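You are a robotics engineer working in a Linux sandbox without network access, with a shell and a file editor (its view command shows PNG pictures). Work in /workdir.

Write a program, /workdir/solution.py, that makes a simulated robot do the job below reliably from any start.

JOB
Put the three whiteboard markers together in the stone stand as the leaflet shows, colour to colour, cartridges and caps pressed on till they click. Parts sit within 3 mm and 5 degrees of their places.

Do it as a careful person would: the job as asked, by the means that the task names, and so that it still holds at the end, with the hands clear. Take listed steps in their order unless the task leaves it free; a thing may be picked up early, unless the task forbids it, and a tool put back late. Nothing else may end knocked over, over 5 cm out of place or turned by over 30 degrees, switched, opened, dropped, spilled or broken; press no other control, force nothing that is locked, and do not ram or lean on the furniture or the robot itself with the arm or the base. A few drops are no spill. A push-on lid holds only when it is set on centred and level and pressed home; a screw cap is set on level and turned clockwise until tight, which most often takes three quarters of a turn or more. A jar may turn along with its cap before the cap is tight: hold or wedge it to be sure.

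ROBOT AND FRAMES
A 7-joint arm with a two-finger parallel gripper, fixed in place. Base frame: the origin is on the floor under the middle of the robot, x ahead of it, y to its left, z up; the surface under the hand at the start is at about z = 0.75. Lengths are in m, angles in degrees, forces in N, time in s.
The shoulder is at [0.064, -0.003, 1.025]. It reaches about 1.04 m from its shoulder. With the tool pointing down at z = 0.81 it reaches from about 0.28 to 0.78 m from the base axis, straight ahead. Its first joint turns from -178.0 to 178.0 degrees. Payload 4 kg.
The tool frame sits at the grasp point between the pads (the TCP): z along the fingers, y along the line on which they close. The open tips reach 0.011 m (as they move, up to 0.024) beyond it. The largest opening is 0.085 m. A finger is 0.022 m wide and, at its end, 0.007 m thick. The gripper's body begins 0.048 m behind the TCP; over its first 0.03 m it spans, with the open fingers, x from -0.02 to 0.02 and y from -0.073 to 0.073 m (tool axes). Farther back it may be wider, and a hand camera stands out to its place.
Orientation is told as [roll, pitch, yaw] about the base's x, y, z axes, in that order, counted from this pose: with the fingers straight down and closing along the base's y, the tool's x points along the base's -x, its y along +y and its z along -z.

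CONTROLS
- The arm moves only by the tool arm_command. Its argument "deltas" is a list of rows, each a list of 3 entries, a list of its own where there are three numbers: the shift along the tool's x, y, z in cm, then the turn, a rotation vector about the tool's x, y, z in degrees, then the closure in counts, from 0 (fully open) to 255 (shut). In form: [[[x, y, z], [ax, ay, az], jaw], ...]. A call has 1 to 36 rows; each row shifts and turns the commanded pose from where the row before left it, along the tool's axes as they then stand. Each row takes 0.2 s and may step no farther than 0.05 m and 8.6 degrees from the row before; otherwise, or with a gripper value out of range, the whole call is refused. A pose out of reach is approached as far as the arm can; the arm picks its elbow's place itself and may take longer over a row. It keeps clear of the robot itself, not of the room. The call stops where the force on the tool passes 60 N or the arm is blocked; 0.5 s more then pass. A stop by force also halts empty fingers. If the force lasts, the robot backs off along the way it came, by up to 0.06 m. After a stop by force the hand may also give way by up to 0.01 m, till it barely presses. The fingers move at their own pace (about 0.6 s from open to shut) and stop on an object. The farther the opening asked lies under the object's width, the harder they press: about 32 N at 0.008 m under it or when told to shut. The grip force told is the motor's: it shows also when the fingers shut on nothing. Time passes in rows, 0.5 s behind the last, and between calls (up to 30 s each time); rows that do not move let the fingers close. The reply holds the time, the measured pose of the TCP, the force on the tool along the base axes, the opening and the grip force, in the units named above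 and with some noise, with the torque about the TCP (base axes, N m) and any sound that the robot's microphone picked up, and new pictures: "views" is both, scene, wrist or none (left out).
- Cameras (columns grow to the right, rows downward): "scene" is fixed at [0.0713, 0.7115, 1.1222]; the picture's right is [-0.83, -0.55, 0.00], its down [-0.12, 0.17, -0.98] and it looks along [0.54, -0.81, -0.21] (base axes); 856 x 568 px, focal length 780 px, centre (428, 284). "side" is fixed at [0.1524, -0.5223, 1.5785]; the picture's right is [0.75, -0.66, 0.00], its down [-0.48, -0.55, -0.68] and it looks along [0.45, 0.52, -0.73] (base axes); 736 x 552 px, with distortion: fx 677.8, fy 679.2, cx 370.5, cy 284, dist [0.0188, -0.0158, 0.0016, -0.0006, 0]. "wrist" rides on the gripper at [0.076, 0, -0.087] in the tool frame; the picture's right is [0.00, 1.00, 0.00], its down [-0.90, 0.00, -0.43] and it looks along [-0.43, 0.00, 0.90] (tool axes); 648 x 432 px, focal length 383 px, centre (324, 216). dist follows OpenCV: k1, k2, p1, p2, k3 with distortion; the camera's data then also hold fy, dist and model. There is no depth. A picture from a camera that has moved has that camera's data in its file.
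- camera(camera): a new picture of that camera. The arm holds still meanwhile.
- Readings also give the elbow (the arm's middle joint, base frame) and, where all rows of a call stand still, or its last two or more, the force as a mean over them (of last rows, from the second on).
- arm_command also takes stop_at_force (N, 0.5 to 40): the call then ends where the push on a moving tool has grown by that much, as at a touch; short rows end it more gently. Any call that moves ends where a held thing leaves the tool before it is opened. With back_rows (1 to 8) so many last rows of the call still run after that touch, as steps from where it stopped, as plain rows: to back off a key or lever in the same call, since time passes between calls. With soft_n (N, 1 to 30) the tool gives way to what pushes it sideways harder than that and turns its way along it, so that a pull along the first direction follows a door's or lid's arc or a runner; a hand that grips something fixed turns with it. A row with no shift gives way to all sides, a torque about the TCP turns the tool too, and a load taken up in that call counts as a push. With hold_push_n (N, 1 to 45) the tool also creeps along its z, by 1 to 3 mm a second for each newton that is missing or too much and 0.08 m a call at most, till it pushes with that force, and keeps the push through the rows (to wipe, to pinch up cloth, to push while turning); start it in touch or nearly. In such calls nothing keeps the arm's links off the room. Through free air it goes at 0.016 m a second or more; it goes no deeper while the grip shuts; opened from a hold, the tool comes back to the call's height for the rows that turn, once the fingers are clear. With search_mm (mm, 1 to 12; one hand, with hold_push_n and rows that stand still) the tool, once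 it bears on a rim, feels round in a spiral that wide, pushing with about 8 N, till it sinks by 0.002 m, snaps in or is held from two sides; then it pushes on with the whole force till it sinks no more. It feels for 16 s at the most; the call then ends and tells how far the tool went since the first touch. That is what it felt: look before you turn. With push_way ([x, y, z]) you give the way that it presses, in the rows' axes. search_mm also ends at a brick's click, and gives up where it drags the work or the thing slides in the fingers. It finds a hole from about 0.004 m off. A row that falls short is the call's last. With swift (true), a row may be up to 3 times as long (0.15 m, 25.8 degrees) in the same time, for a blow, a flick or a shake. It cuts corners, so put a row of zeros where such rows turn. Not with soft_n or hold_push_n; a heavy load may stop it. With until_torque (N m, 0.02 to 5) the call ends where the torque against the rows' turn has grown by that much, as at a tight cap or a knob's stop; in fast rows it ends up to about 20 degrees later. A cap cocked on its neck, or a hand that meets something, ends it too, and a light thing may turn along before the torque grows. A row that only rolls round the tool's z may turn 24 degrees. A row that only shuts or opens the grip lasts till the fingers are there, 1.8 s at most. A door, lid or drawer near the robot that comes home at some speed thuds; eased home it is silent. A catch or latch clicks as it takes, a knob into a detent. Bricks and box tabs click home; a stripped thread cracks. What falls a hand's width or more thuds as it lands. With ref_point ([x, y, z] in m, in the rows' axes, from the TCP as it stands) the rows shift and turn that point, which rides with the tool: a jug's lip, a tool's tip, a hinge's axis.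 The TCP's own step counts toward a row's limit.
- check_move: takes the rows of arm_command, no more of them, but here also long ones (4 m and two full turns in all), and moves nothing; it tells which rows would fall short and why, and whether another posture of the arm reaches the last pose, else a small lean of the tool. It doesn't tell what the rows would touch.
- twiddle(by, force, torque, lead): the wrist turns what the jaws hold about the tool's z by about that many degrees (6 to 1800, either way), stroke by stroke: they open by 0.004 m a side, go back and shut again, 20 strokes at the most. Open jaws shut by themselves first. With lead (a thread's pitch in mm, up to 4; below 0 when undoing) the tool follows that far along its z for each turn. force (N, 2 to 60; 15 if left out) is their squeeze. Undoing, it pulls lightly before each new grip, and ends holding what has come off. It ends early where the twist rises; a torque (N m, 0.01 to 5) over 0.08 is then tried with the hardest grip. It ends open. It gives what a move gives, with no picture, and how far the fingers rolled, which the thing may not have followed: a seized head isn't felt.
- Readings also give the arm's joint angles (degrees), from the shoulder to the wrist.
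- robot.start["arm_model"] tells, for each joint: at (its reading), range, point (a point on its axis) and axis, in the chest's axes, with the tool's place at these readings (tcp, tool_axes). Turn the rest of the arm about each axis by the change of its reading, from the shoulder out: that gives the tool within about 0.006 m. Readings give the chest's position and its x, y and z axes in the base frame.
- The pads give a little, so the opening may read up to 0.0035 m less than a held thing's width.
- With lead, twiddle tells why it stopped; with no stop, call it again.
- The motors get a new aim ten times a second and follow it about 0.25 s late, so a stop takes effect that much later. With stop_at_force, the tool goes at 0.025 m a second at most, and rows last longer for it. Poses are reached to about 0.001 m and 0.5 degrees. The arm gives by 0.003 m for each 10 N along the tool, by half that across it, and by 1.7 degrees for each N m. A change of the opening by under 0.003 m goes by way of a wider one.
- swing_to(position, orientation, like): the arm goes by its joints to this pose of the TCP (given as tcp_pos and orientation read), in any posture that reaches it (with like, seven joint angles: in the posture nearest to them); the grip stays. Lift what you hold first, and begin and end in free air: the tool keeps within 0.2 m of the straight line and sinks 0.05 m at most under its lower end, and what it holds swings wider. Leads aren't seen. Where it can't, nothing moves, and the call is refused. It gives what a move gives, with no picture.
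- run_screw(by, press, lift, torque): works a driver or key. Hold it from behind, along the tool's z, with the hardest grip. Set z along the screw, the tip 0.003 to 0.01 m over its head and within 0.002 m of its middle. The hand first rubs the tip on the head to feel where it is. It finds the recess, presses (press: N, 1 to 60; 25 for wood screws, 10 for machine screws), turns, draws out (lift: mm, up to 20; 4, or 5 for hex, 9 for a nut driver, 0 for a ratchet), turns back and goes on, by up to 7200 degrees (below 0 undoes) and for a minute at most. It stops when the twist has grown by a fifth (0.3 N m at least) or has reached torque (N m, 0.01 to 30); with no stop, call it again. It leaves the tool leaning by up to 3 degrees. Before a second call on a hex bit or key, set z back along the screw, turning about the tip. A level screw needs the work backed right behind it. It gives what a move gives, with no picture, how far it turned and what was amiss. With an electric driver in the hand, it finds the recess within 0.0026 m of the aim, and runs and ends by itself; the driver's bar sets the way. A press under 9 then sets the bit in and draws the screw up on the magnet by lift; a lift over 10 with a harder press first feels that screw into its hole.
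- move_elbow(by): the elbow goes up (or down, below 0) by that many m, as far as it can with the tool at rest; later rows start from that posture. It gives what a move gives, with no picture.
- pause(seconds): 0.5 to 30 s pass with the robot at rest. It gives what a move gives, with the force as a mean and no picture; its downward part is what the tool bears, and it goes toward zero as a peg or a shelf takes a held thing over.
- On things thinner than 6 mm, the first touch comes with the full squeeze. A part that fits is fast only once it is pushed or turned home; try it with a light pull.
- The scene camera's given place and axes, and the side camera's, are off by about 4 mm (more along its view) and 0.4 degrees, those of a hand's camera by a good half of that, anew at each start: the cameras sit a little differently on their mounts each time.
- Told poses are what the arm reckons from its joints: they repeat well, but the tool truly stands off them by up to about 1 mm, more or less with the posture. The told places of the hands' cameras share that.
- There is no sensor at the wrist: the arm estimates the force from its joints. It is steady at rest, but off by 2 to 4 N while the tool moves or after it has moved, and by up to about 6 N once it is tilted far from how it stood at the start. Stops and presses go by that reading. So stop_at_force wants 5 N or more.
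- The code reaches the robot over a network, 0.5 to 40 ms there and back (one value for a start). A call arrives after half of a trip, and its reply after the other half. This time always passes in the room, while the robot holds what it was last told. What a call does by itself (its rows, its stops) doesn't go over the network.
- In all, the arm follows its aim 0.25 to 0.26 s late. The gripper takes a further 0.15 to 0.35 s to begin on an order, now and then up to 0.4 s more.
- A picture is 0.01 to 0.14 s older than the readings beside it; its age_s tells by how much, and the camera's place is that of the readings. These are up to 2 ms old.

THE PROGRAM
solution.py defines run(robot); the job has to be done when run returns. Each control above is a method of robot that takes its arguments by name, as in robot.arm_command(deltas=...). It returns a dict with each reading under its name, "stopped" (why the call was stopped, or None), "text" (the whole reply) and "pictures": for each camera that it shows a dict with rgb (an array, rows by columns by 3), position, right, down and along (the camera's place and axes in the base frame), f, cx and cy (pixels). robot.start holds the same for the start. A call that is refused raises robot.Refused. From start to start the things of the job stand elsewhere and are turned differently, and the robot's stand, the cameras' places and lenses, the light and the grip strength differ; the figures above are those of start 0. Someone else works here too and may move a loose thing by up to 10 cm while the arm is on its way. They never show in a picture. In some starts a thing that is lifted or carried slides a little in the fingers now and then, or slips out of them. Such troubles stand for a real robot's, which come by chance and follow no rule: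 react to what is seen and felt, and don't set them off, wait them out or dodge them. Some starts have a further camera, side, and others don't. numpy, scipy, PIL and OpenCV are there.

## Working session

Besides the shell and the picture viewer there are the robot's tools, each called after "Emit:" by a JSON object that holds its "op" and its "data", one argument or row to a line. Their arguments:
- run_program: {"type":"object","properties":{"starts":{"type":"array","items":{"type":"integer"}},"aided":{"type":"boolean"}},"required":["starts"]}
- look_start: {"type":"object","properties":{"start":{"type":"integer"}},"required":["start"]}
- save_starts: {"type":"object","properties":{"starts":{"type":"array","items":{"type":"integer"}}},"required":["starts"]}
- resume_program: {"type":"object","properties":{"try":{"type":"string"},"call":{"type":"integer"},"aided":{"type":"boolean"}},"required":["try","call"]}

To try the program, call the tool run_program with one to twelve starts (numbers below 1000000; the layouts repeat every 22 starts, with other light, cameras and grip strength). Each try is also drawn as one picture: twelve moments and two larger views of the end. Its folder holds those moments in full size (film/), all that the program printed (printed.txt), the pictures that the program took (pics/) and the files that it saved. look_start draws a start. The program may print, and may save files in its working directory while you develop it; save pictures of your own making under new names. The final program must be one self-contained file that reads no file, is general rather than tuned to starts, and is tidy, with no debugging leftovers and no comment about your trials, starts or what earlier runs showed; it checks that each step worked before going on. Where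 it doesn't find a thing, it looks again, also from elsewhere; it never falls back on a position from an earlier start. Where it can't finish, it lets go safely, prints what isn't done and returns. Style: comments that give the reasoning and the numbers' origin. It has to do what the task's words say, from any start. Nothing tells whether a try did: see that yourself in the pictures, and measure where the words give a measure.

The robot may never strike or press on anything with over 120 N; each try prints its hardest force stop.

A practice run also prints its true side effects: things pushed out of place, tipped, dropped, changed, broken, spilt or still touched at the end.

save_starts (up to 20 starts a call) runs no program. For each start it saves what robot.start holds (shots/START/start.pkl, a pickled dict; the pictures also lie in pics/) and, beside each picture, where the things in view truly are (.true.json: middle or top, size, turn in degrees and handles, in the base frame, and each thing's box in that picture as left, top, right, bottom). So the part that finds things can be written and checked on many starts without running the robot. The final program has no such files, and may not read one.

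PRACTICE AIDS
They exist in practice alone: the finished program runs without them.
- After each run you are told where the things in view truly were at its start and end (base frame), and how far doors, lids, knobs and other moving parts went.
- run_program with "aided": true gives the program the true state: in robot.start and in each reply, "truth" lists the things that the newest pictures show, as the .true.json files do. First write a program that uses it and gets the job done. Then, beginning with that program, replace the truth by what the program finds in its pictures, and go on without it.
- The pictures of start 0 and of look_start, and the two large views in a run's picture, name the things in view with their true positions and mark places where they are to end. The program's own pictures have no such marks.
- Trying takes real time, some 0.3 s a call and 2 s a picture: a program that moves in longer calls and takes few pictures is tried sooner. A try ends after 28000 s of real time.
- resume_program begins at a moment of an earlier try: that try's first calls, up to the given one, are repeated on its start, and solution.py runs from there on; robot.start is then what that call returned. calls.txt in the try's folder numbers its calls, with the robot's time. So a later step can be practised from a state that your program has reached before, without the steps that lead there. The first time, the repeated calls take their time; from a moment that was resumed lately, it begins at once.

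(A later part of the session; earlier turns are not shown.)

```bash
cd /workdir && cat src/c_find.py src/d_arm.py
```

```text
# ---------------------------------------------------------------- finding things

PITCH = 60 * MM            # from hole to hole of the stand
STAND_HEIGHT = 51 * MM     # its top over the table: 42 mm of stone on a board of 9 mm
UPRIGHT = 6                # a part that tilts more lies or leans; a hole allows 2 degrees


def grid(centre, half, step):
    """A level grid of points round a centre."""
    x, y = (np.arange(-h, h + step / 2, step) for h in half)
    return centre + x[:, None, None] * X + y[None, :, None] * Y


def ring_map(view, points, radius, spacing, rank):
    """How well each point of a level 1 mm grid does as the middle of a thin white ring.

    The ring is set against what lies `spacing` mm inside and outside it, in 15 directions.
    The `rank` worst of them do not count, as something may stand in front.
    """
    pixels, seen = view.shows(points)
    plan = np.log(view.sample(view.smooth, pixels).min(-1) + 20)
    contrasts = []
    for angle in range(0, 360, 24):
        way = turn(angle * Z)[:2, 0]
        inner, line, outer = (np.roll(plan, np.rint(r * way).astype(int), (0, 1))
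                              for r in (radius - spacing, radius, radius + spacing))
        contrasts.append(line - np.maximum(inner, outer))
    return np.partition(contrasts, rank, axis=0)[rank] * seen, seen


def find_rings(view, level):
    """The middles of three white rings in a row on a level plane, left to right, or None."""
    points = grid(np.r_[view.eye[:2] + 0.05 * view.eye_axes[:2, 2], level], (0.3, 0.36), MM)
    ring = maximum_filter(ring_map(view, points, 18.5, 4, 6)[0], 3)
    best, found = 0.08, None
    for angle in np.radians(np.arange(-88, 90, 2)):
        step = np.rint(PITCH / MM * np.array([-np.sin(angle), np.cos(angle)])).astype(int)
        row = np.minimum(ring, np.minimum(np.roll(ring, step, (0, 1)),
                                          np.roll(ring, -step, (0, 1))))
        if row.max() > best:
            best, middle = row.max(), points[np.unravel_index(row.argmax(), row.shape)]
            found = [middle + k * np.r_[step, 0] * MM for k in (1, 0, -1)]
    return found


def find_rims(views, centre, half):
    """The feet of standing barrels, from their white rims; centre is at the height of the feet."""
    points = grid(centre + BARREL.length * Z, half, MM)
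    maps, seen = zip(*(ring_map(view, points, 7.7, 3.5, 7) for view in views))
    rim = np.sum(maps, 0) / (np.sum(seen, 0) + 1)
    peaks = np.argwhere((rim == maximum_filter(rim, 15)) & (rim > 0.2))
    peaks = sorted(map(tuple, peaks), key=lambda peak: -rim[peak])[:6]
    return [points[peak] - BARREL.length * Z for peak in peaks]


def fit_ring(centre, views, reach=2.5 * MM):
    ring, share = fit(Part(RING, "white", centre, np.eye(3)), views,
                      (10, 10, 0.01, 0.01, 0.01), reach=reach)
    return ring.foot, share


def calibrate(views, rings, mount):
    """Where the camera truly sits on the hand, and the rings, from several views of them.

    The views must differ by rolls of the hand: only a roll tells a camera that sits off its
    place from a stand that does. The mount told is good to about 3 mm and 0.3 degrees.
    """
    sightings = []
    for view in views:
        for k, ring in enumerate(rings):
            centre, share = fit_ring(ring, [view], 5 * MM)
            if share > 0.6:
                sightings.append((view, k, view.project(centre)[0]))
    if len(sightings) < 2 * len(views):
        raise Trouble("the stand's rings do not show well enough to measure them")

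    def unpack(x):
        along = turn(x[9] * Z) @ unit(rings[0] - rings[2])
        return ((mount[0] + x[:3] * MM, mount[1] @ turn(x[3:6])),
                [rings[1] + x[6:9] * MM + k * PITCH * along for k in (1, 0, -1)])

    def misses(x):
        new_mount, new_rings = unpack(x)
        for view in views:
            view.set_mount(new_mount)
        seen = [view.project(new_rings[k])[0] - pixel for view, k, pixel in sightings]
        return np.r_[np.ravel(seen) / 0.4, x[:3] / 3, x[3:6] / 0.3]

    result = least_squares(misses, np.zeros(10), loss="soft_l1").x
    if np.median(np.abs(misses(result)[:-6])) > 2:
        raise Trouble("the stand's rings do not agree from view to view")
    return unpack(result)


def mean_evidence(colour, points, views, radius=0.0):
    """The evidence for a colour at points, or on the near side of upright rods through them."""
    total, count = 0.0, 0.5
    for view in views:
        pixels, seen = view.shows(points + radius * unit((view.eye - points) * [1, 1, 0]))
        total, count = total + view.sample(view.evidence(colour), pixels) * seen, count + seen
    return total / count


def axes_along(up):
    """Axes for a part that points this way, with the second one level."""
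    level = unit(np.cross(Z, up)) if abs(up[2]) < 0.95 else unit(np.cross(up, X))
    return np.stack([np.cross(level, up), level, up], 1)


def directions(tilts):
    """Directions at these tilts from the vertical, about 13 degrees apart all round."""
    return np.array([turn(heading * Z) @ turn(tilt * Y) @ Z for tilt in tilts for heading in
                     np.linspace(0, 360, int(27 * np.sin(np.radians(tilt))) + 1, endpoint=False)])


def candidates(kind, colour, views, layers, tilts, sunk=0.0):
    """The poses of a part that best explain the colours in the views.

    layers are level grids of the points where its coloured mark may be, and tilts say how
    its axis may stand.
    """
    # Seeds are the spots where the views agree on the colour, more than round about.
    upright, ways = max(tilts) == 0, directions(tilts)
    levels = [np.float32(mean_evidence(colour, layer, views, upright * kind.radius(kind.mark)))
              for layer in layers]
    merit = np.ravel([level - 0.7 * cv2.blur(level, (13, 13)) for level in levels])
    order = np.argsort(-merit)[:3000 if upright else 500]
    seeds = np.reshape(layers, (-1, 3))[order[merit[order] > 0.1]]
    if not len(seeds):
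        return []
    # The colour along the axis is a cheap first test; it leaves five directions for each seed.
    spine = sum(mean_evidence(colour, seeds[:, None] + (height - kind.mark) * ways, views)
                for a, b in kind.coloured for height in np.linspace(a, b, 6)[1:-1])
    best = np.argsort(-spine)[:, :5]
    spots, ups = np.repeat(seeds, best.shape[1], 0), ways[best.ravel()]

    def rate(spots, ups):
        return likeness(kind, colour, spots - kind.mark * ups, ups, views, sunk)

    scores, found = rate(spots, ups), []
    moves = np.vstack([np.zeros(3), np.eye(3), -np.eye(3)])
    while len(found) < 6 and scores.max() > 0.2:
        spot, up = spots[scores.argmax()], ups[scores.argmax()]
        scores[np.linalg.norm(spots - spot, axis=1) < 15 * MM] = 0
        for size in (4, 4, 3, 3, 2, 2, 2, 1, 1, 1):
            # Climb: try small shifts, and unless it stands small turns, and keep the best.
            tries = [(spot + size * MM * shift, unit(up + size * 0.03 * bend))
                     for shift in moves for bend in (moves[:1] if upright else moves)]
            rated = rate(*map(np.array, zip(*tries)))
            spot, up = tries[rated.argmax()]
        found.append((rated.max(), Part(kind, colour, spot - kind.mark * up, axes_along(up))))
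    parts = [part for score, part in found if score > 0.25]
    # Colours hardly tell one end from the other; the edges will.
    return parts + [part.reversed() for part in parts if not upright]


def judge(part, views, sunk):
    """Fit a part to the views. Returns it, the share of its edges found, and its likeness.

    sunk is how much of its length is down in a hole.
    """
    spread = (4, 4, 4, 8, 8) if part.tilt > UPRIGHT else (4, 4, 4, 1, 1)
    part, share = fit(part, views, spread, (sunk + part.kind.length) / 2, 4 * MM)
    return part, share, likeness(*part.key, part.foot[None], part.axis[None], views, sunk)[0]


def mouth_first(cap, views):
    """The cap with its foot at its open end.

    A cap tapers too little for its outline to tell. But its mouth is a dark hole, a quarter
    as bright as its side, while the closed end is more than half as bright.
    """
    vote = 0.0
    for sign, end in ((1, cap), (-1, cap.reversed())):
        total, count = 0.0, 0.3
        for view in views:
            sight = unit(view.eye - end.foot)
            front = unit(sight - (sight @ end.axis) * end.axis)
            side = np.cross(front, end.axis)
            face = [end.foot + (a * front + b * side) * MM for a in (0, 2) for b in (-2, 0, 2)]
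            flank = [end.at(h * MM) + 9 * MM * unit(front + b * side)
                     for h in (8, 16) for b in (-0.6, 0, 0.6)]
            pixels, seen = view.shows(np.array([face, flank]))
            dark, light = np.median(view.sample(view.rgb, pixels).max(-1), axis=1) + 3
            weight = ramp(-sight @ end.axis, 0.25, 0.55) * seen.all()
            total, count = total + weight * np.log(0.5 * light / dark), count + weight
        vote += sign * total / count
    # A cap that stands is most likely mouth down, so turning that over takes a clear vote.
    return cap if vote > (-0.2 if cap.tilt < UPRIGHT else 0) else cap.reversed()


# ---------------------------------------------------------------- the arm

SHOULDER = np.array([0.06, 0.0, 1.025])
TOOL_DOWN = np.diag([-1.0, 1.0, -1.0])    # the tool's axes when its orientation reads zero
OPEN, SHUT = 0, 255


def jaw_for(gap):
    """The closure that gives a gap: 0 counts are 85 mm, and a count is a third of a mm."""
    return int(np.clip(round((85.3 - gap / MM) / 0.338), OPEN, SHUT))


def stretch(position, axes):
    """The wrist's distance from the shoulder. The arm manages from 0.245 to 0.72 m."""
    return np.linalg.norm(position - 0.31 * axes[:, 2] - SHOULDER)


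def within_reach(position, axes):
    """The pose, shifted level to or from the shoulder where the arm could not take it."""
    outward = unit((position - SHOULDER) * [1, 1, 0])
    for _ in range(150):
        length = stretch(position, axes)
        position = position + 4 * MM * outward * (int(length < 0.27) - int(length > 0.708))
    return position, axes


def lean_and_roll(position, axes):
    """An orientation as a swing from straight down, and a roll much like the last joint's."""
    lean = swing(-Z, axes[:, 2])
    return lean, wrap(bearing(turn(-lean) @ axes[:, 0]) - bearing(position))


class Arm:
    """Moves to poses in the base frame, and keeps track of the pose that is commanded."""

    def __init__(self, robot):
        self.robot = robot
        self.clicked = False
        self.read(robot.start)
        self.aim, self.jaw = (self.position, self.axes), jaw_for(self.gap)
        picture = robot.start["pictures"]["wrist"]
        looks = np.stack([picture[k] for k in ("right", "down", "along")], 1)
        self.mount = (self.axes.T @ (picture["position"] - self.position),
                      Rotation.from_matrix(self.axes.T @ looks).as_matrix())

    def read(self, reply):
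        self.position = np.array(reply["tcp_pos"])
        self.axes = (Rotation.from_euler("xyz", reply["orientation"], degrees=True).as_matrix()
                     @ TOOL_DOWN)
        self.gap, self.force = reply["finger_gap"], np.array(reply["wrist_force"])
        self.joints = reply["joint angles"]
        sounds = [line for line in reply.get("text", "").splitlines() if line.startswith("heard")]
        self.clicked |= any("snap" in line or "click" in line for line in sounds)
        return reply

    def command(self, rows, **options):
        try:
            return self.read(self.robot.arm_command(deltas=rows, **options))
        except self.robot.Refused as refusal:
            raise Trouble(f"a move was refused ({refusal})") from None

    def rows(self, poses, step, angle):
        """Rows through the poses. The roll goes the way that keeps the last joint in range."""
        (here, axes), rows = self.aim, []
        lean, roll = lean_and_roll(here, axes)
        roll = self.joints[6] + wrap(roll - self.joints[6])
        for goal, goal_axes in poses:
            goal_lean, goal_roll = lean_and_roll(goal, goal_axes)
            if abs(wrap(goal_roll - roll)) < 10 and abs(roll) < 190:
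                goal_roll = roll + wrap(goal_roll - roll)
            start = here
            twist = goal_roll - roll + wrap(bearing(goal) - bearing(start))
            count = int(max(np.linalg.norm(goal - start) / step,
                            (np.linalg.norm(goal_lean - lean) + abs(twist)) / angle)) + 1
            for t in np.arange(1, count + 1) / count:
                point = start + t * (goal - start)
                turned = (turn(lean + t * (goal_lean - lean))
                          @ hand_axes(0, roll + bearing(start) + t * twist))
                rows.append([(100 * axes.T @ (point - here)).tolist(),
                             turn_vector(axes.T @ turned).tolist(), self.jaw])
                here, axes = point, turned
            lean, roll = goal_lean, goal_roll
        return rows

    def reaches(self, poses):
        rows = self.rows(poses, 0.3, 45)[:36]
        try:
            return "short" not in self.robot.check_move(deltas=rows)["text"]
        except self.robot.Refused:
            return False

    def move(self, *poses, step=0.03, guard=None, free=True):
        """Go through the poses; guard is the rise of force, in N, that ends the move.

        Returns False where the arm was stopped on the way.
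        """
        rows = self.rows(poses, step, 8)
        options = {"stop_at_force": guard} if guard else {}
        for first in range(0, len(rows), 36):
            reply = self.command(rows[first:first + 36], **options)
            if reply["stopped"] or "out of reach" in reply["text"]:
                self.aim = self.position, self.axes
                if reply["stopped"]:
                    return False
                raise Trouble("the arm fell short of a pose")
        # In free air, what is left of the error goes into the next move. Only a part of it,
        # since the joints stick and a full correction overshoots.
        (goal, goal_axes), gain = poses[-1], 0.6 * free
        self.aim = (goal + gain * (self.position - goal),
                    turn(gain * turn_vector(self.axes @ goal_axes.T)) @ goal_axes)
        return True

    def settle(self, position, axes, within=0.4 * MM):
        for _ in range(6):
            self.move((position, axes))
            if (np.linalg.norm(self.position - position) < within
                    and np.linalg.norm(turn_vector(self.axes @ axes.T)) < 0.3):
                break

    def stay(self, rows=1, **options):
        still = [[0, 0, 0], [0, 0, 0], self.jaw]
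        return self.command([still] * rows, **options)

    def set_jaw(self, jaw):
        """Open or shut. The fingers may begin 0.75 s late and take 0.6 s: hence seven rows."""
        if jaw != self.jaw:
            self.jaw = jaw
            self.stay(7)

    def look(self):
        """A picture. The still row lets the arm come to rest, as pictures lag the readings."""
        picture = self.stay(views="wrist")["pictures"]["wrist"]
        return View(picture, self.position, self.axes, self.gap, self.mount)

    def is_wound_up(self):
        """The arm picks its elbow's place itself, and may wind its spare joints up by and by."""
        return abs(self.joints[2]) > 50 or abs(self.joints[4]) > 100

    def unwind(self):
        """Take the plain posture, elbow up. The tool swings wide meanwhile: do it high up."""
        angles = Rotation.from_matrix(self.axes @ TOOL_DOWN).as_euler("xyz", degrees=True)
        plain = [-float(bearing(self.position)), 15, 0, 90, 0, 50, 0]
        try:
            self.read(self.robot.swing_to(position=self.position.tolist(),
                                          orientation=angles.tolist(), like=plain))
        except self.robot.Refused:
            return
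        self.aim = self.position, self.axes
```

```bash
cd /workdir && cat src/e_job.py
```

```text
# ---------------------------------------------------------------- the bench

TABLE = 0.75
HOME = np.array([0.55, 0.0, 1.10]), hand_axes(25)
# What stands round the stand, in mm from the table under its middle; x points away from
# the robot. The barrels' rack is on the left and the cartridges' on the right.
TABLE_TOP = Box.spanning((-600, 600), (-900, 900), (-50, 0))
BOARD = Box.spanning((-145, 145), (-320, 320), (-10, 9))
STAND = Box.spanning((-37, 37), (-100, 100), (0, 51))
RACKS = {BARREL: Box.spanning((-45, 5), (132, 298), (0, 37)),
         CARTRIDGE: Box.spanning((17, 63), (-295, -135), (0, 37))}
RACK_DEPTH = 28 * MM
PEGS = [Box.spanning((-74, -62), (y - 6, y + 6), (0, 22)) for y in (-160, -215, -270)]
LEAFLET = Box.spanning((-3, 20), (-205, 225), (0, 305)).placed(155 * MM * X, turn(28 * Y))


class Bench:
    """What is known of the things on the table, and the looking that keeps it up to date."""

    def __init__(self, arm):
        self.arm = arm
        self.rings = {}        # colour: the middle of its hole, in the stand's top
        self.stand = None      # origin and axes
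        self.board = None      # origin and axes
        self.parts = {}        # (kind, colour): where it was last seen or put
        self.held = None       # the part in the fingers, in the tool frame
        self.grey = np.zeros(3)

    # -- what is where

    def floors(self):
        return [box.placed(*self.board) for box in (TABLE_TOP, BOARD)]

    def blocks(self):
        return [box.placed(*self.board) for box in RACKS.values()] + [STAND.placed(*self.stand)]

    def obstacles(self, *but):
        if self.board is None:
            return []
        return (self.blocks() + [box.placed(*self.board) for box in PEGS + [LEAFLET]]
                + [part.box() for key, part in self.parts.items() if key not in but])

    def ceiling(self):
        """The height above which the way is free: 15 mm over the tallest part."""
        if not self.parts:
            return TABLE + 0.18
        return max(heights([p.box() for p in self.parts.values()]).max(), TABLE + 0.126) + 15 * MM

    def seat(self, kind, colour):
        """A part as it stands when it is home."""
        return Part(kind, colour, self.rings[colour] + kind.seat * Z, np.eye(3))

    def ground(self, centre, half, boxes):
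        """A grid of points on the highest of the boxes under each."""
        points = grid(centre * [1, 1, 0], half, 4 * MM)
        for box in boxes:
            over = (np.abs((points - box.centre) @ box.axes)[..., :2] < box.half[:2]).all(-1)
            points[over, 2] = np.maximum(points[over, 2], box.centre[2] + box.half[2])
        return points

    # -- getting about

    def solids(self, position, axes):
        """The hand at a pose, with what it holds."""
        boxes = hand_boxes(position, axes, self.arm.gap)
        return boxes + ([self.held.placed(position, axes).box()] if self.held else [])

    def go(self, *poses, **options):
        arrived = self.arm.move(*poses, **options)
        self.check_grip()
        if not arrived:
            raise Trouble("the arm was stopped on its way")

    def check_grip(self):
        if self.held and self.arm.gap < 6 * MM:
            # Till it is seen again, it counts as standing on something right under the hand.
            foot = np.r_[self.arm.position[:2], TABLE + STAND_HEIGHT]
            part, self.held = Part(*self.held.key, foot, np.eye(3)), None
            self.parts[part.key] = part
            raise Trouble(f"the {part} slipped out of the fingers")

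    def route(self, start, goal):
        """The poses that lead up, across under the ceiling's height, and down to the goal."""
        turning = turn_vector(goal[1] @ start[1].T)
        hang = min(heights(self.solids(np.zeros(3), turn(t * turning) @ start[1])).min()
                   for t in np.linspace(0, 1, 5))
        level = self.ceiling() - hang
        return [within_reach(position + (level - position[2]) * Z, axes)
                for position, axes in (start, goal) if position[2] < level - 2 * MM] + [goal]

    def travel(self, position, axes):
        self.go(*self.route(self.arm.aim, (position, axes)))

    def go_home(self):
        self.travel(*HOME)
        if self.arm.is_wound_up():
            self.arm.unwind()

    # -- looking

    def look(self):
        view = self.arm.look()
        self.check_grip()
        view.grey = self.grey
        return view

    def look_from(self, eye, axes):
        if self.arm.is_wound_up():
            self.go_home()
        position = eye - axes @ self.arm.mount[0]
        position[2] += max(0, self.ceiling() - heights(self.solids(position, axes)).min())
        self.travel(*within_reach(position, axes))
        return self.look()

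    def look_at(self, target, offset):
        """A view of a point from an offset, or from as near to that as the arm can get."""
        options = []
        for share, swivel in itertools.product((1, 0.7, 0.4, 0), (0, 30, -30, 60, -60, 90, -90)):
            eye, heading = target + offset * [share, share, 1], bearing(target) + swivel
            ahead, aside, down = turn(-heading * Z) @ (target - eye) * [1, 1, -1]
            for rise in (10, 2, 18):
                # The target shows this many degrees over the picture's middle, clear of the
                # fingers. The picture reaches 40 degrees to either side.
                axes = hand_axes(25 - rise + np.degrees(np.arctan2(ahead, down)), heading)
                position = eye - axes @ self.arm.mount[0]
                wrist = position - 0.31 * axes[:, 2]
                # With the wrist nearer than 0.3 m to the base's axis, the arm winds itself up.
                faults = (abs(aside) > 0.58 * np.hypot(ahead, down), np.hypot(*wrist[:2]) < 0.3,
                          stretch(position, axes) > 0.705,
                          clearance(self.solids(position, axes),
                                    [LEAFLET.placed(*self.board)]) < 20 * MM)
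                cost = 100 * sum(faults) + 10 * (1 - share) + abs(swivel) / 45 + (rise != 10) / 4
                options.append((cost, eye, axes))
        return self.look_from(*min(options, key=lambda option: option[0])[1:])

    def screen(self, views, *but):
        """Tell the views what hides things, but for the parts that are looked for."""
        boxes = self.obstacles(*but) + self.floors()[1:]
        return [view.hide_behind(boxes) for view in views]

    # -- the stand

    def spot_stand(self):
        """Look for the rings from above, and from other places if they do not show."""
        for x, y in ((0.58, 0), (0.6, 0.25), (0.6, -0.25), (0.72, 0), (0.5, 0.45), (0.5, -0.45)):
            view = self.look_from(np.array([x, y, 1.21]), hand_axes(25, bearing((x, y)) / 2))
            rings = find_rings(view, TABLE + STAND_HEIGHT)
            if rings:
                return view, rings
        raise Trouble("the stand is nowhere to be seen")

    def set_stand(self, rings):
        left, middle, right = rings
        self.stand = middle - STAND_HEIGHT * Z, turn((bearing(left - right) - 90) * Z)
        return [middle + k * PITCH * self.stand[1][:, 1] for k in (1, 0, -1)]

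    def measure_stand(self):
        """Find the stand, calibrate the camera on it, and read the colour of each hole."""
        view, rings = self.spot_stand()
        views = [view]
        for distance, lean, roll in ((0.27, 25, 0), (0.27, 25, 70), (0.17, 25, 70), (0.17, 25, -70),
                                     (0.27, 25, -70), (0.18, 38, 0), (0.17, 12, 0)):
            axes = hand_axes(lean, bearing(rings[1])) @ turn(roll * Z)
            self.travel(*within_reach(rings[1] - distance * axes[:, 2], axes))
            views.append(self.look())
        self.arm.mount, rings = calibrate(views, rings, self.arm.mount)
        rings = self.set_stand(rings)
        self.board = self.stand
        stone = np.array([ring + self.stand[1] @ [x, y, 0] for ring in rings
                          for x in (-28 * MM, 28 * MM) for y in (-20 * MM, 0, 20 * MM)])
        self.grey = view.grey = np.log(np.median(view.sample(view.rgb, view.project(stone)[0]), 0)
                                       + 8)
        circle = np.array([turn(angle * Z) @ X for angle in range(0, 360, 30)]) * 14 * MM
        match = {(colour, k): mean_evidence(colour, ring + circle, [view]).mean()
                 for colour in COLOURS[1:] for k, ring in enumerate(rings)}
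        order = max(itertools.permutations(range(3)),
                    key=lambda ks: match["red", ks[1]] + match["blue", ks[2]])
        if min(match["red", order[1]], match["blue", order[2]]) < 0.3:
            raise Trouble("the colours of the stand's rings do not show")
        self.rings = {COLOURS[order.index(k)]: ring for k, ring in enumerate(rings)}

    def stand_shows_in(self, view):
        """Whether the rings are where they were: the view must match one at least."""
        view.hide_behind([part.box() for part in self.parts.values()])
        fits = [(ring, *fit_ring(ring, [view])) for ring in self.rings.values()]
        shifts = [np.linalg.norm(new - old) for old, new, share in fits if share > 0.5]
        return bool(shifts) and min(shifts) < 1.5 * MM

    def follow_stand(self):
        """Find the stand anew, and take along what is known to be in it."""
        old, (view, rings) = self.stand, self.spot_stand()
        inside = [part for part in self.parts.values() if self.in_stand(part)]
        near = self.look_at(rings[1], 0.27 * Z)
        level = next(iter(self.rings.values()))[2]
        rings = [fit_ring(np.r_[ring[:2], level], [view, near], 4 * MM)[0] for ring in rings]
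        self.rings = dict(zip(self.rings, self.set_stand(rings)))
        for part in inside:
            self.parts[part.key] = part.seen_from(*old).placed(*self.stand)

    def in_stand(self, part):
        """Whether a part stands in line with its own hole, and no higher than the mouth."""
        offset = part.foot - self.rings[part.colour]
        return (part.tilt < UPRIGHT and np.hypot(*offset[:2]) < 7 * MM
                and part.kind.seat - 4 * MM < offset[2] < part.kind.mouth - 4 * MM)

    # -- the parts

    def sunk(self, part):
        """How much of a part's length is hidden in the hole that it stands in."""
        if part.tilt > UPRIGHT or part.kind is CAP:
            return 0.0
        if self.in_stand(part):
            return self.rings[part.colour][2] + part.kind.mouth - part.foot[2]
        return RACK_DEPTH

    def guesses(self, kind, colour, views, centre, half):
        """Three lists of poses for a part in a region: standing, lying, and leaning on things."""
        ground = self.ground(centre, half, self.floors() + self.blocks())
        # Barrels and cartridges stand in the racks' holes, not on top of them.
        floor = ground if kind is CAP else self.ground(centre, half, self.floors())
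        if kind is BARREL:
            feet = find_rims(views, np.r_[centre[:2], self.board[0][2] + 9 * MM], half)
            standing = [Part(kind, colour, foot, np.eye(3)) for foot in feet]
        else:
            standing = candidates(kind, colour, views, [floor + kind.mark * Z], [0],
                                  0.0 if kind is CAP else RACK_DEPTH)
        yield standing + [self.seat(kind, colour)]
        yield candidates(kind, colour, views, [ground + 9 * MM * Z], [90])
        layers = [ground + height * MM * Z for height in range(9, 90, 6)]
        yield candidates(kind, colour, views, layers, range(0, 181, 15))

    def search(self, kind, colour, views, centre, half):
        """Places in a region where a part may be, the likeliest first."""
        views, found = self.screen(views, (kind, colour)), []
        for guesses in self.guesses(kind, colour, views, centre, half):
            for guess in guesses:
                part, share, like = judge(guess, views, self.sunk(guess))
                # A barrel's rim is a sure sign, while from above it shows little of its colour.
                trust = 2.5 if kind is BARREL and part.tilt < UPRIGHT else 1
                pictured = clearance([part.box()], [LEAFLET.placed(*self.board)]) < 0
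                found.append((0 if pictured else trust * share * like, part))
            found.sort(key=lambda sighting: -sighting[0])
            if found[0][0] > 0.38:    # shadows and printed pictures come to 0.29 at most
                break
        leads = []
        for merit, part in found:
            if merit > 0.1 and all(np.linalg.norm(part.middle - lead.middle) > 10 * MM
                                   for lead in leads):
                leads.append(part)
        return leads[:3]

    def survey(self, wide=False):
        """Look the table over in two rows of views. Returns them, and the region they cover."""
        origin, axes = self.board
        # The near row looks back toward the robot, so that the wrist keeps away from the base.
        rows = ((-0.17, 0), (0.04, 33)) if wide else ((-0.10, 5), (-0.03, 28))
        across = np.linspace(0.45, -0.52, 7) if wide else np.linspace(0.33, -0.41, 6)
        views, self.arm.jaw = [], OPEN
        for (x, lean), order in zip(rows, (1, -1)):
            for y in across[::order]:
                eye = origin + axes @ [x, y, 0.38 if wide else 0.35]
                views.append(self.look_from(eye, hand_axes(lean, bearing(eye) / 2)))
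        return views, origin - 0.06 * X, (0.3, 0.58) if wide else (0.25, 0.5)

    def take_stock(self):
        """Find all parts. Cartridges first: they are the plainest, and hide the others."""
        region = self.survey()
        for key in itertools.product((CARTRIDGE, BARREL, CAP), COLOURS):
            for part in self.search(*key, *region)[:1]:
                self.parts[key] = part
        racked = [self.parts.get((kind, colour)) for kind in RACKS for colour in COLOURS]
        if all(part and part.tilt < UPRIGHT and not self.in_stand(part) for part in racked):
            # The racks belong to the board, on which the stand is only set down.
            seen = np.array([part.foot for part in racked]).reshape(2, 3, 3).mean(1)
            drawn = np.array([box.centre for box in RACKS.values()])
            axes = turn((bearing(seen[0] - seen[1]) - bearing(drawn[0] - drawn[1])) * Z)
            origin = seen.mean(0) - axes @ drawn.mean(0)
            self.board = np.r_[origin[:2], self.stand[0][2]], axes

    def near_views(self, part, angles):
        """Views of a part from round about, 0.135 m over the ceiling."""
        height = self.ceiling() + 0.135 - part.middle[2]
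        if part.tilt > UPRIGHT:    # farther out and in line with it, to see into a cap's mouth
            offset = 0.75 * height * unit(part.axis * [1, 1, 0] + 1e-6 * Y)
        else:
            offset = 0.5 * height * unit(np.cross(Z, part.middle))
        offset *= np.sign(offset @ (self.arm.position - part.middle) + 1e-9)
        return [self.look_at(part.middle, height * Z + turn(angle * Z) @ offset)
                for angle in angles]

    def confirm(self, part, views):
        """The part as near views show it, or None if it is not there.

        Over 0.52 of a part's edges are found if it is there, and under 0.37 if it is not.
        The likeness is 0 for a wrong colour, and 0.3 or more for the right one; but black
        hardly stands out from the dark stone, so in the stand the edges alone must do.
        """
        seen, share, like = judge(part, self.screen(views, part.key), self.sunk(part))
        sure = share > 0.45 and (like > 0.2 or self.in_stand(seen)) or share * like > 0.3
        return seen if sure else None

    def inspect(self, part):
        """Measure a part from near by. Returns it as it is now, or None if it is gone."""
        # Only views from its sides tell the slope of a part that lies or leans.
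        views = self.near_views(part, (0, 180) if part.tilt < UPRIGHT else (0, 90, 180, 270))
        seen = self.confirm(part, views)
        if seen and seen.kind is CAP and not self.in_stand(seen):
            for _ in range(2):
                seen = judge(mouth_first(seen, views), views, 0.0)[0]
        return seen

    def leads(self, key):
        """Places to look for a part: where it was, round there, over the table, farther out."""
        last = self.parts.get(key)
        if last:
            yield last
            self.arm.jaw = OPEN
            spot = Part(*key, np.r_[last.middle[:2], TABLE], np.eye(3))
            views = self.near_views(spot, (45, 135, 225, 315))
            yield from self.search(*key, views, spot.foot, (0.13, 0.13))
        for wide in (False, True):
            yield from self.search(*key, *self.survey(wide))

    def find(self, kind, colour):
        for lead in self.leads((kind, colour)):
            self.parts[kind, colour] = lead    # so that the arm keeps clear of it
            part = self.inspect(lead)
            if part:
                self.parts[kind, colour] = part
                return part
        self.parts.pop((kind, colour), None)
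        raise Lost(f"the {colour} {kind.name} is nowhere to be seen")
```

```bash
cd /workdir && cat src/f_job.py; cat dev/h_drop.py dev/dbg.py dev/tap.py
```

```text
# ---------------------------------------------------------------- the job

OPENING = 30 * MM      # 6 mm to spare on either side of a part, and little room needed
TOUCH = 6              # N; the force reading is off by up to 4 N while the arm moves
FIRM = 25              # N; the hardest press, twice what a cap's click takes
LEANS = [0] + [sign * lean for lean in (10, 18, 25, 33, 45, 55, 65, 78, 90) for sign in (1, -1)]
STEPS = [(kind, colour) for kind in KINDS for colour in COLOURS]


def upright_pose(held, foot, heading):
    """The pose of the tool that stands the held part up with its foot at a point."""
    axes = hand_axes(np.degrees(np.arctan2(held.axis[0], -held.axis[2])), heading)
    axes = turn(swing(axes @ held.axis, Z)) @ axes
    return foot - axes @ held.foot, axes


def gripped(part, position, axes):
    """A part in the tool frame, once the pads have brought it into the plane between them."""
    part = part.seen_from(position, axes)
    up = unit(part.axis * [1, 0, 1])
    return Part(part.kind, part.colour, part.foot * [1, 0, 1],
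                np.stack([np.cross(Y, up), Y, up], 1))


class Job:
    def __init__(self, robot):
        self.arm = Arm(robot)
        self.bench = Bench(self.arm)
        self.pressed = set()       # the parts that were felt or heard to go home
        self.done = set()          # those of them that were then seen in place
        self.taken_from = None     # the pose of the tool where it gripped what it holds

    # -- planning

    def room(self, pose, opening, *but):
        """The least gap between the opened hand at a pose and what stands near."""
        return clearance(hand_boxes(*pose, opening), self.bench.obstacles(*but))

    def placings(self, held):
        """Headings from which the hand can put a held part in place, the best first."""
        seat = self.bench.seat(*held.key).foot
        over = seat + (held.kind.mouth - held.kind.seat + 10 * MM) * Z
        own = [(kind, held.colour) for kind in KINDS]
        options = []
        for swivel in range(-165, 166, 15):
            # Square to the row of holes, the neighbours are least in the way.
            heading = bearing(self.bench.stand[1][:, 0]) + swivel
            poses = [upright_pose(held, foot, heading) for foot in (over, seat)]
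            if all(0.255 < stretch(*pose) < 0.712 for pose in poses):
                room = self.room(poses[1], OPENING, *own)
                roll = lean_and_roll(*poses[1])[1]
                if room > 2 * MM and abs(roll) < 165:
                    options.append((abs(roll) / 45 + 3 * ramp(room, 8 * MM, 2 * MM), heading, poses))
        return sorted(options, key=lambda option: option[0])

    def grasps(self, part, holds):
        """Grips that touch nothing else, the best first: the tool's pose and its opening.

        holds are the heights on the part, down to which the pads may reach.
        """
        ways, options = [], []
        for lean, heading in itertools.product(LEANS, range(0, 360, 15)):
            axes = axes_along(part.axis) @ hand_axes(lean, heading)
            slant, roll = lean_and_roll(part.middle, axes)
            slant = np.linalg.norm(slant)
            # Leant by 10 from the part's axis, the camera sees the most of it. For a lying part
            # the two squares settle on a hand that comes in at 25 degrees from its top end.
            if slant < 48 and abs(roll) < 172 and (lean >= 0 or part.tilt > UPRIGHT):
                ways.append((((lean - 10) / 30) ** 2 + ((slant - 10) / 16) ** 2 + abs(roll) / 60,
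                             lean, axes))
        floors, reach = self.bench.floors(), tip_reach(part.kind.width)
        for (cost, lean, axes), (rank, hold) in itertools.product(ways, enumerate(holds)):
            cos, sin = np.cos(np.radians(lean)), abs(np.sin(np.radians(lean)))
            # The part's axis crosses the pads in their middle, 19 mm from the tips, or nearer
            # to the tips where the table leaves no room. The pads are 22 mm wide.
            for depth in MM * np.array([19, 15, 12, 10, 8, 7, 6, 5, 4, 3]):
                point = part.at(hold + max(depth * cos, (depth - 38 * MM) * cos) + 11 * MM * sin)
                position = point - (reach - depth) * axes[:, 2]
                if clearance(hand_boxes(position, axes, part.kind.width), floors) > 1 * MM:
                    break
            else:
                continue
            if not all(0.25 < stretch(position + rise * Z, axes) < 0.712 for rise in (0, 0.04)):
                continue
            for narrow, opening in enumerate((OPENING, part.kind.width + 7 * MM)):
                room = self.room((position, axes), opening, part.key)
                if room > 1.5 * MM and clearance(hand_boxes(position, axes, opening), floors) > 0:
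                    risk = 3 * ramp(room, 8 * MM, 1.5 * MM) + 2 * ramp(depth, 7 * MM, 3 * MM)
                    # Pads that are not level meet a lying part one after the other.
                    askew = abs(axes[2, 1]) * 8
                    options.append((cost + risk + askew + rank + 2 * narrow,
                                    (position, axes), opening))
                    break
        return [option[1:] for option in sorted(options, key=lambda option: option[0])]

    def plan(self, part):
        """The best grip for which the arm can go all the way to the part's place."""
        bench, checks = self.bench, 0
        lifts = (0, 7, 14) if part.kind is CAP else (0,)
        for pose, opening in self.grasps(part, part.kind.hold + MM * np.array(lifts)):
            way_in = bench.route(self.arm.aim, pose)
            for _, _, poses in self.placings(gripped(part, *pose))[:4]:
                if self.arm.reaches(way_in + bench.route(pose, poses[0]) + poses[1:]):
                    return pose, opening
                checks += 1
            if checks > 60:
                break
        raise Trouble(f"the hand cannot get at the {part}")

    # -- picking up

    def grip(self, part):
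        """Close the fingers on a part, where it is."""
        arm, bench = self.arm, self.bench
        (position, axes), opening = self.plan(part)
        arm.jaw = jaw_for(opening)
        tips = heights(hand_boxes(position, axes, opening)).min()
        hover = (heights([part.box()]).max() + 8 * MM - tips) * Z
        bench.travel(position + hover, axes)
        # A last look from over the part, in case it was moved while the arm was on its way.
        # One picture cannot tell depth, so only the shifts that it can tell are left free.
        part = Part(*part.key, part.foot, axes_along(part.axis))
        spread = (2, 2, 0.1, 0.1, 0.1) if part.tilt < UPRIGHT else (0.1, 2, 2, 3, 0.1)
        seen, share = fit(part, bench.screen([bench.look()], part.key), spread, part.kind.hold)
        shift = seen.at(part.kind.hold) - part.at(part.kind.hold)
        if share < 0.35 or np.linalg.norm(shift) > 3 * MM:
            raise Trouble(f"the {part} is not where it was a moment ago")
        position = position + shift
        arm.settle(position + hover, axes, 0.8 * MM)
        for _ in range(2):
            if arm.move((position, axes), step=4 * MM, guard=TOUCH):
                arm.settle(position, axes, 0.6 * MM)
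            elif arm.position[2] > position[2] + 3 * MM:
                raise Trouble(f"the fingers met something on the way down to the {part}")
            self.taken_from = arm.position, arm.axes
            arm.set_jaw(SHUT)
            if abs(arm.gap - part.kind.width) < 2 * MM:
                bench.held = gripped(seen, *self.taken_from)
                del bench.parts[part.key]
                return
            # Too wide a gap on a cartridge is its collar: the neck is a little higher.
            gap, position = arm.gap, position + 2 * MM * seen.axis
            arm.set_jaw(jaw_for(opening))
            if gap < part.kind.width:
                break
        raise Trouble(f"the fingers closed to {gap / MM:.0f} mm, which is not the {part}'s width")

    def lift(self, height):
        """Straight up and slowly, since the part may be in a hole."""
        position, axes = self.arm.aim
        self.bench.go((position + height * Z, axes), step=8 * MM, free=False)

    def fit_held(self, view):
        """How a view shows the part to sit in the fingers; it may have slid or turned."""
        held = self.bench.held
        view.hide_behind(self.bench.obstacles())
        part, pivot = held.placed(view.position, view.axes), held.kind.hold + 10 * MM
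        spread = (1, 0.4, 3, 0.4, 2)    # the pads leave it free only in their own plane
        best, share = fit(part, [view], spread, pivot, 1.5 * MM)
        if share < 0.65:
            for slide, tilt in itertools.product((0, -5, -11, 5), (0, -5, 5, -12, 12)):
                axes = turn(tilt * part.axes[:, 1]) @ part.axes
                foot = part.at(pivot) + (slide * MM - pivot) * axes[:, 2]
                other, better = fit(Part(*part.key, foot, axes), [view], spread, pivot, 1.5 * MM)
                if better > share + 0.05:
                    best, share = other, better
        return best.seen_from(view.position, view.axes)

    # -- putting in

    def choose_heading(self):
        arm, bench = self.arm, self.bench
        for _, heading, poses in self.placings(bench.held):
            if arm.reaches(bench.route(arm.aim, poses[0]) + poses[1:]):
                return heading
        raise Trouble(f"the hand cannot take the {bench.held} to its place")

    def take_aim(self, heading):
        """Measure the held part and its place. Returns the middle of what it must meet."""
        bench, (kind, colour) = self.bench, self.bench.held.key
        lean = np.degrees(np.arctan2(bench.held.axis[0], -bench.held.axis[2]))
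        if not -3 <= lean <= 37:
            lean, heading = 25, bearing(bench.rings[colour])
        axes, ahead = hand_axes(lean, heading), turn(heading * Z) @ X
        for _ in range(2):
            # From nearly straight above, a wrong height does not make for a wrong place.
            eye = bench.rings[colour] + (kind.mouth + 0.12) * Z
            views = [bench.look_from(eye + shift * MM * ahead, axes) for shift in (-45, -25)]
            if bench.stand_shows_in(views[1]):
                break
            bench.follow_stand()
        # An edge behind the part's pale far end can mislead a fit. So there are two fits, with
        # different backgrounds, and what was known before; the two that agree best count.
        witnesses = [self.fit_held(view) for view in views[::-1]] + [bench.held]
        bench.held = min(itertools.combinations(witnesses, 2),
                         key=lambda pair: np.linalg.norm(pair[0].foot - pair[1].foot))[0]
        if kind is BARREL:
            return bench.rings[colour]
        base = bench.parts[KINDS[KINDS.index(kind) - 1], colour]
        base, share = fit(base, bench.screen(views, base.key), (2, 2, 0.1, 0.5, 0.5),
                          0.8 * base.kind.length)
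        if share < 0.3 or not bench.in_stand(base):
            self.done.discard(base.key)
            raise Trouble(f"the {base} is no longer in its place")
        return base.at(base.kind.length)

    def insert(self):
        """Lower the held part into or onto its place, till it meets its seat or its catch."""
        arm, bench = self.arm, self.bench
        # The chamfers take in a part that is up to 2 mm off. If a second fresh aim misses
        # too, the aim itself is off: then try to each side of it.
        for side in MM * np.array([0 * X, 0 * X, 1.5 * X, -1.5 * X, 1.5 * Y, -1.5 * Y]):
            heading = self.choose_heading()
            mouth = self.take_aim(heading) + side
            held, seat = bench.held, bench.seat(*bench.held.key).foot + side / 2
            bench.travel(*upright_pose(held, mouth + 8 * MM * Z, heading))
            arm.settle(*upright_pose(held, mouth + 4 * MM * Z, heading))
            arm.clicked = False
            if arm.move(upright_pose(held, mouth - 9 * MM * Z, heading),
                        step=1.5 * MM, guard=TOUCH - 1, free=False):
                # A barrel has play in its hole: lead the marker to the middle on the way down.
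                arm.move(*(upright_pose(held, seat + z * MM * Z, heading) for z in (12, -8)),
                         step=3 * MM, guard=TOUCH, free=False)
            bench.check_grip()
            # Whatever else it may land on, a rim or the stone, is 18 mm higher or more.
            foot = held.placed(arm.position, arm.axes).foot
            if foot[2] < seat[2] + 9 * MM:
                return
            self.lift(mouth[2] + 8 * MM - foot[2])
        raise Trouble(f"the {bench.held} does not go in")

    def press(self):
        """Push down till it clicks, ease off, and let go. The arm gives 1 mm for each 1.4 N."""
        arm, bench = self.arm, self.bench
        (position, axes), slack, key = arm.aim, arm.force[2], bench.held.key
        for depth in np.arange(4, 29, 3) * MM:
            if arm.clicked or arm.force[2] - slack > (TOUCH if key[0] is BARREL else FIRM):
                self.pressed.add(key)
                break
            arm.move((position - depth * Z, axes), step=2 * MM, free=False)
        if arm.aim[0][2] < position[2]:
            arm.move((np.r_[position[:2], arm.position[2] + 1 * MM], axes), step=4 * MM, free=False)
        bench.held, bench.parts[key] = None, bench.seat(*key)
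        arm.set_jaw(jaw_for(OPENING))

    def let_go(self):
        """Set a held part down where it came from, and open the hand."""
        arm, bench = self.arm, self.bench
        try:
            if bench.held:
                position, axes = self.taken_from
                bench.travel(position + 40 * MM * Z, axes)
                arm.move((position, axes), step=3 * MM, guard=TOUCH)
                bench.parts[bench.held.key] = bench.held.placed(arm.position, arm.axes)
        except Trouble as trouble:
            print(f"While setting a part down, {trouble}.")
        bench.held = None
        arm.set_jaw(jaw_for(OPENING))

    # -- the steps

    def is_home(self, part):
        """Heights are seen to about 1 mm, so only the press can tell that a catch has taken."""
        return (part.key in self.pressed and self.bench.in_stand(part)
                and part.foot[2] < self.bench.seat(*part.key).foot[2] + 2.5 * MM)

    def advance(self, kind, colour):
        """Look at a part. Unless it is home, put it there; the next look will check that."""
        part = self.bench.find(kind, colour)
        if self.is_home(part):
            self.done.add(part.key)
            return
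        self.pressed.discard(part.key)
        self.grip(part)
        self.arm.clicked = False
        if not self.bench.in_stand(part):
            self.lift(RACK_DEPTH + 12 * MM)
            self.insert()
        self.press()

    def review(self):
        """A last look at the markers: the work on one may have upset another."""
        bench = self.bench
        views = bench.near_views(bench.seat(CAP, COLOURS[1]), (0, 180))
        for colour in COLOURS:
            if (CAP, colour) in self.done:
                cap = bench.confirm(bench.parts[CAP, colour], views)
                if not (cap and self.is_home(cap)):
                    self.done.discard((CAP, colour))

    def attempt(self, step, *arguments):
        """Carry a step out. Returns what went wrong, if anything, with the hand empty."""
        try:
            step(*arguments)
        except Trouble as trouble:
            print(f"Trouble: {trouble}.")
            self.let_go()
            return trouble
        return None

    def assemble(self, tries):
        """Go through the leaflet's steps in order; a part waits for the one under it."""
        while True:
            ready = [(kind, colour) for kind, colour in STEPS
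                     if (kind, colour) not in self.done and tries[kind, colour] > 0
                     and all((k, colour) in self.done for k in KINDS[:KINDS.index(kind)])]
            if not ready:
                return
            trouble = self.attempt(self.advance, *ready[0])
            tries[ready[0]] -= 4 if isinstance(trouble, Lost) else 1

    def work(self):
        bench = self.bench
        for step in (bench.go_home, bench.measure_stand, bench.take_stock):
            if all(self.attempt(step) for _ in range(3)):
                return
        tries = dict.fromkeys(STEPS, 8)
        self.assemble(tries)
        self.attempt(self.review)
        self.assemble(tries)


def run(robot):
    job = Job(robot)
    job.work()
    job.attempt(job.bench.go_home)
    missing = [f"{colour} {kind.name}" for kind, colour in STEPS if (kind, colour) not in job.done]
    print("Not in place: " + ", ".join(missing) if missing else "All three markers are together.")
def HOOK():
    rng=np.random.default_rng(int(abs(TAP.start['tcp_pos'][0])*1e4+TAP.start['pictures']['wrist']['rgb'].sum())); todo={k for k in STEPS if rng.random()<0.6}; lost=set()
    go=Bench.go
    def drop(s,*poses,**o):
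        if s.held and s.held.key in todo and TAP.tag=='take_aim':
            todo.discard(s.held.key); rows=s.arm.rows(poses,0.03,8); k=int(rng.integers(max(1,len(rows)//4),len(rows)+1))
            rows=(rows+[[[0,0,0],[0,0,0],255]]*3)[:min(k+3,36)]
            rows=[[r[0],r[1],255 if i<len(rows)-3 else jaw_for(s.held.kind.width+0.007)] for i,r in enumerate(rows)]
            s.arm.command(rows); s.arm.stay(7); s.arm.aim=s.arm.position,s.arm.axes
            print(_n(),'DROP',s.held,'at',(s.held.placed(s.arm.position,s.arm.axes).foot-s.stand[0])*1000); s.check_grip()
        return go(s,*poses,**o)
    Bench.go=drop
    leads=Bench.leads
    def few(s,key):
        if key in lost: return
        sv=s.survey
        class Enough(Exception): pass
        def survey(wide=False):
            if wide: raise Enough
            return sv(wide)
        s.survey=survey
        try:
            for i,p in enumerate(leads(s,key)):
                t=TAP.T.get(key[1]+' '+NAME[key[0].name])
                if i==1: print('  LANDED',key[1],key[0].name,(np.array(t['centre'])-s.stand[0])*1000,'tilt',t['tilt'],'yaw',t['yaw'])
                del s.survey; yield p; s.survey=survey
        except Enough: lost.add(key); print('  LOST',key[1],key[0].name,TAP.T.get(key[1]+' '+NAME[key[0].name]),s.stand[0])
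        finally: s.__dict__.pop('survey',None)
    Bench.leads=few
    plan=Job.plan; bad={}
    def p2(s,part):
        try: return plan(s,part)
        except Trouble: lost.add(part.key); print('  NOGRASP',part,(part.middle-s.bench.stand[0])*1000,part.axis); raise
    Job.plan=p2

_run=run
import time
NAME={'barrel':'marker barrel','cartridge':'ink cartridge','cap':'ribbed cap'}
def _wrap(cls,name,after=None,before=None):
    f=getattr(cls,name)
    def g(self,*a,**k):
        old=TAP.tag; TAP.tag=name if name not in ('move','press') else old
        if before: before(self,*a,**k)
        try: r=f(self,*a,**k)
        finally: TAP.tag=old
        if after: after(self,r,*a,**k)
        return r
    setattr(cls,name,g)
def _n(): return '[%d]'%(len(TAP.log)-1)
def _err(p):
    t=TAP.T.get(p.colour+' '+NAME[p.kind.name])
    return '' if not t else 'err%s tilt%.1f/%d'%(np.round((p.middle-t['centre'])*1000,1),p.tilt,t['tilt'])
def run(robot):
    global TAP,judge,mouth_first,fit
    out=sys.stdout; sys.stdout=open('out.txt','w'); np.set_printoptions(precision=1,suppress=True,linewidth=170)
    TAP=Tap(robot); LAST={}; T0=time.time(); C0=time.process_time()
    j0,m0,f0=judge,mouth_first,fit
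    def judge(p,v,k): r=j0(p,v,k); LAST['m']=r[2]; LAST['js']=r[1]; return r
    def fit(*a,**k): r=f0(*a,**k); LAST['s']=r[1]; return r
    def mouth_first(p,v): r=m0(p,v); (r is not p or p.tilt>6) and print('  mouth vote %.2f bearing %.0f tilt %.0f'%(VOTE,bearing(r.axis),r.tilt)); return r
    _wrap(Bench,'measure_stand',lambda s,r:print(_n(),'mount',s.arm.mount[0]*1000,{c:np.round(v*1000,1).tolist() for c,v in s.rings.items()}))
    _wrap(Bench,'survey'); _wrap(Bench,'near_views')
    def sa(s,r,k,c,v,cen,half):
        if TAP.tag!='take_stock' or not r or 'err' in _err(r[0]) and np.linalg.norm(r[0].middle-TAP.T[c+' '+NAME[k.name]]['centre'])>0.004: print(_n(),'search',c,k.name,half,[_err(p) for p in r])
    _wrap(Bench,'take_stock'); _wrap(Bench,'search',sa)
    _wrap(Bench,'inspect')
    _wrap(Job,'review')
    _wrap(Bench,'confirm',lambda s,r,p,v:print(_n(),'t%d'%(time.time()-T0),'confirm',p,'share %.2f like %.2f'%(LAST['js'],LAST['m']),r and _err(r),r and s.in_stand(r) and (r.foot-s.seat(*r.key).foot)*1000))
    _wrap(Bench,'follow_stand',lambda s,r:print(_n(),'FOLLOW STAND',s.rings))
    _wrap(Arm,'unwind',lambda s,r:print(_n(),'unwind ->',s.joints),lambda s:print('  joints',s.joints))
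    _wrap(Job,'plan',lambda s,r,p:print(_n(),' plan slant %.0f roll %.0f lean %.0f open %.0f room %.1f'%(np.linalg.norm(lean_and_roll(*r[0])[0]),lean_and_roll(*r[0])[1],np.degrees(np.arctan2(p.axis@r[0][1][:,0],-p.axis@r[0][1][:,2])),r[1]*1000,s.room(*r,p.key)*1000)))
    _wrap(Job,'grip',lambda s,r,p:print(_n(),' gripped share %.2f gap %.1f'%(LAST['s'],s.arm.gap*1000)))
    def ha(s,r,v):
        p=r.placed(v.position,v.axes); o=s.bench.held.placed(v.position,v.axes)
        print(_n(),' held share %.2f dfoot'%LAST['s'],(p.foot-o.foot)*1000,'dtilt',swing(o.axis,p.axis)[:2],_err(p) if v.position is s.arm.position else '')
        e=[e for t,e in TAP.log if e.get('pictures') and np.allclose(e.get('tcp_pos',0),v.position)][-1]; e['held']=(p.kind.name,p.colour,o.foot,o.axes,p.foot,p.axes); e['mount']=s.arm.mount
    _wrap(Job,'fit_held',ha)
    _wrap(Job,'take_aim',lambda s,r,h:print(_n(),' mouth heading %.0f share %.2f'%(h,LAST['s']),(r-s.bench.rings[s.bench.held.colour])*1000))
    def ma(s,r,*p,**k):
        if not r or not k.get('free',True) and k.get('step')!=8*MM: print(_n(),'   move',r,'short',(s.position-p[-1][0])*1000,'F',s.force,'snap' if 'snap' in TAP.log[-1][1]['text'] else '',(TAP.log[-1][1]['stopped'] or '')[:50] if 'as much as was asked' not in (TAP.log[-1][1]['stopped'] or '') else '')
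    _wrap(Arm,'move',ma)
    _wrap(Job,'press',lambda s,r:print(_n(),' pressed, click',s.arm.clicked))
    _wrap(Job,'insert')
    HOOK()
    try: _run(TAP)
    except Exception:
        import traceback; traceback.print_exc(file=sys.stdout); out.write('CRASH\n')
    finally:
        print('real',time.time()-T0,'cpu',time.process_time()-C0,'calls',TAP.spent,'MB',__import__('resource').getrusage(0).ru_maxrss//1024); TAP.save(); sys.stdout.flush(); out.write(''.join(l for l in open('out.txt') if l.startswith(('Trou','Not','All','While')))[-600:]); sys.stdout=out
def HOOK(): pass


# ---- development only: records every call
import pickle, sys
class Tap:
    def __init__(s,r): s.r=r; s.start=r.start; s.Refused=r.Refused; s.log=[('start',dict(r.start))]; s.tag=''; s.spent={}; s.T={}; s.note(r.start)
    def note(s,rep):
        for t in rep.get('truth',[]) or []: s.T[t['name']]=t
    def __getattr__(s,n):
        def f(**k):
            t0=time.time(); rep=getattr(s.r,n)(**k); e=s.spent.setdefault(n+('_pic' if 'views' in k else ''),[0,0]); e[0]+=1; e[1]=round(e[1]+time.time()-t0,1); s.note(rep); d=dict(rep); d['call']=n
            if d.get('pictures'):
                d['pictures']={c:dict(p,rgb=cv2.imencode('.png',p['rgb'])[1]) for c,p in d['pictures'].items()}
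            s.log.append((s.tag,d)); return rep
        return f
    def save(s): pickle.dump(s.log,open('log.pkl','wb'))
```

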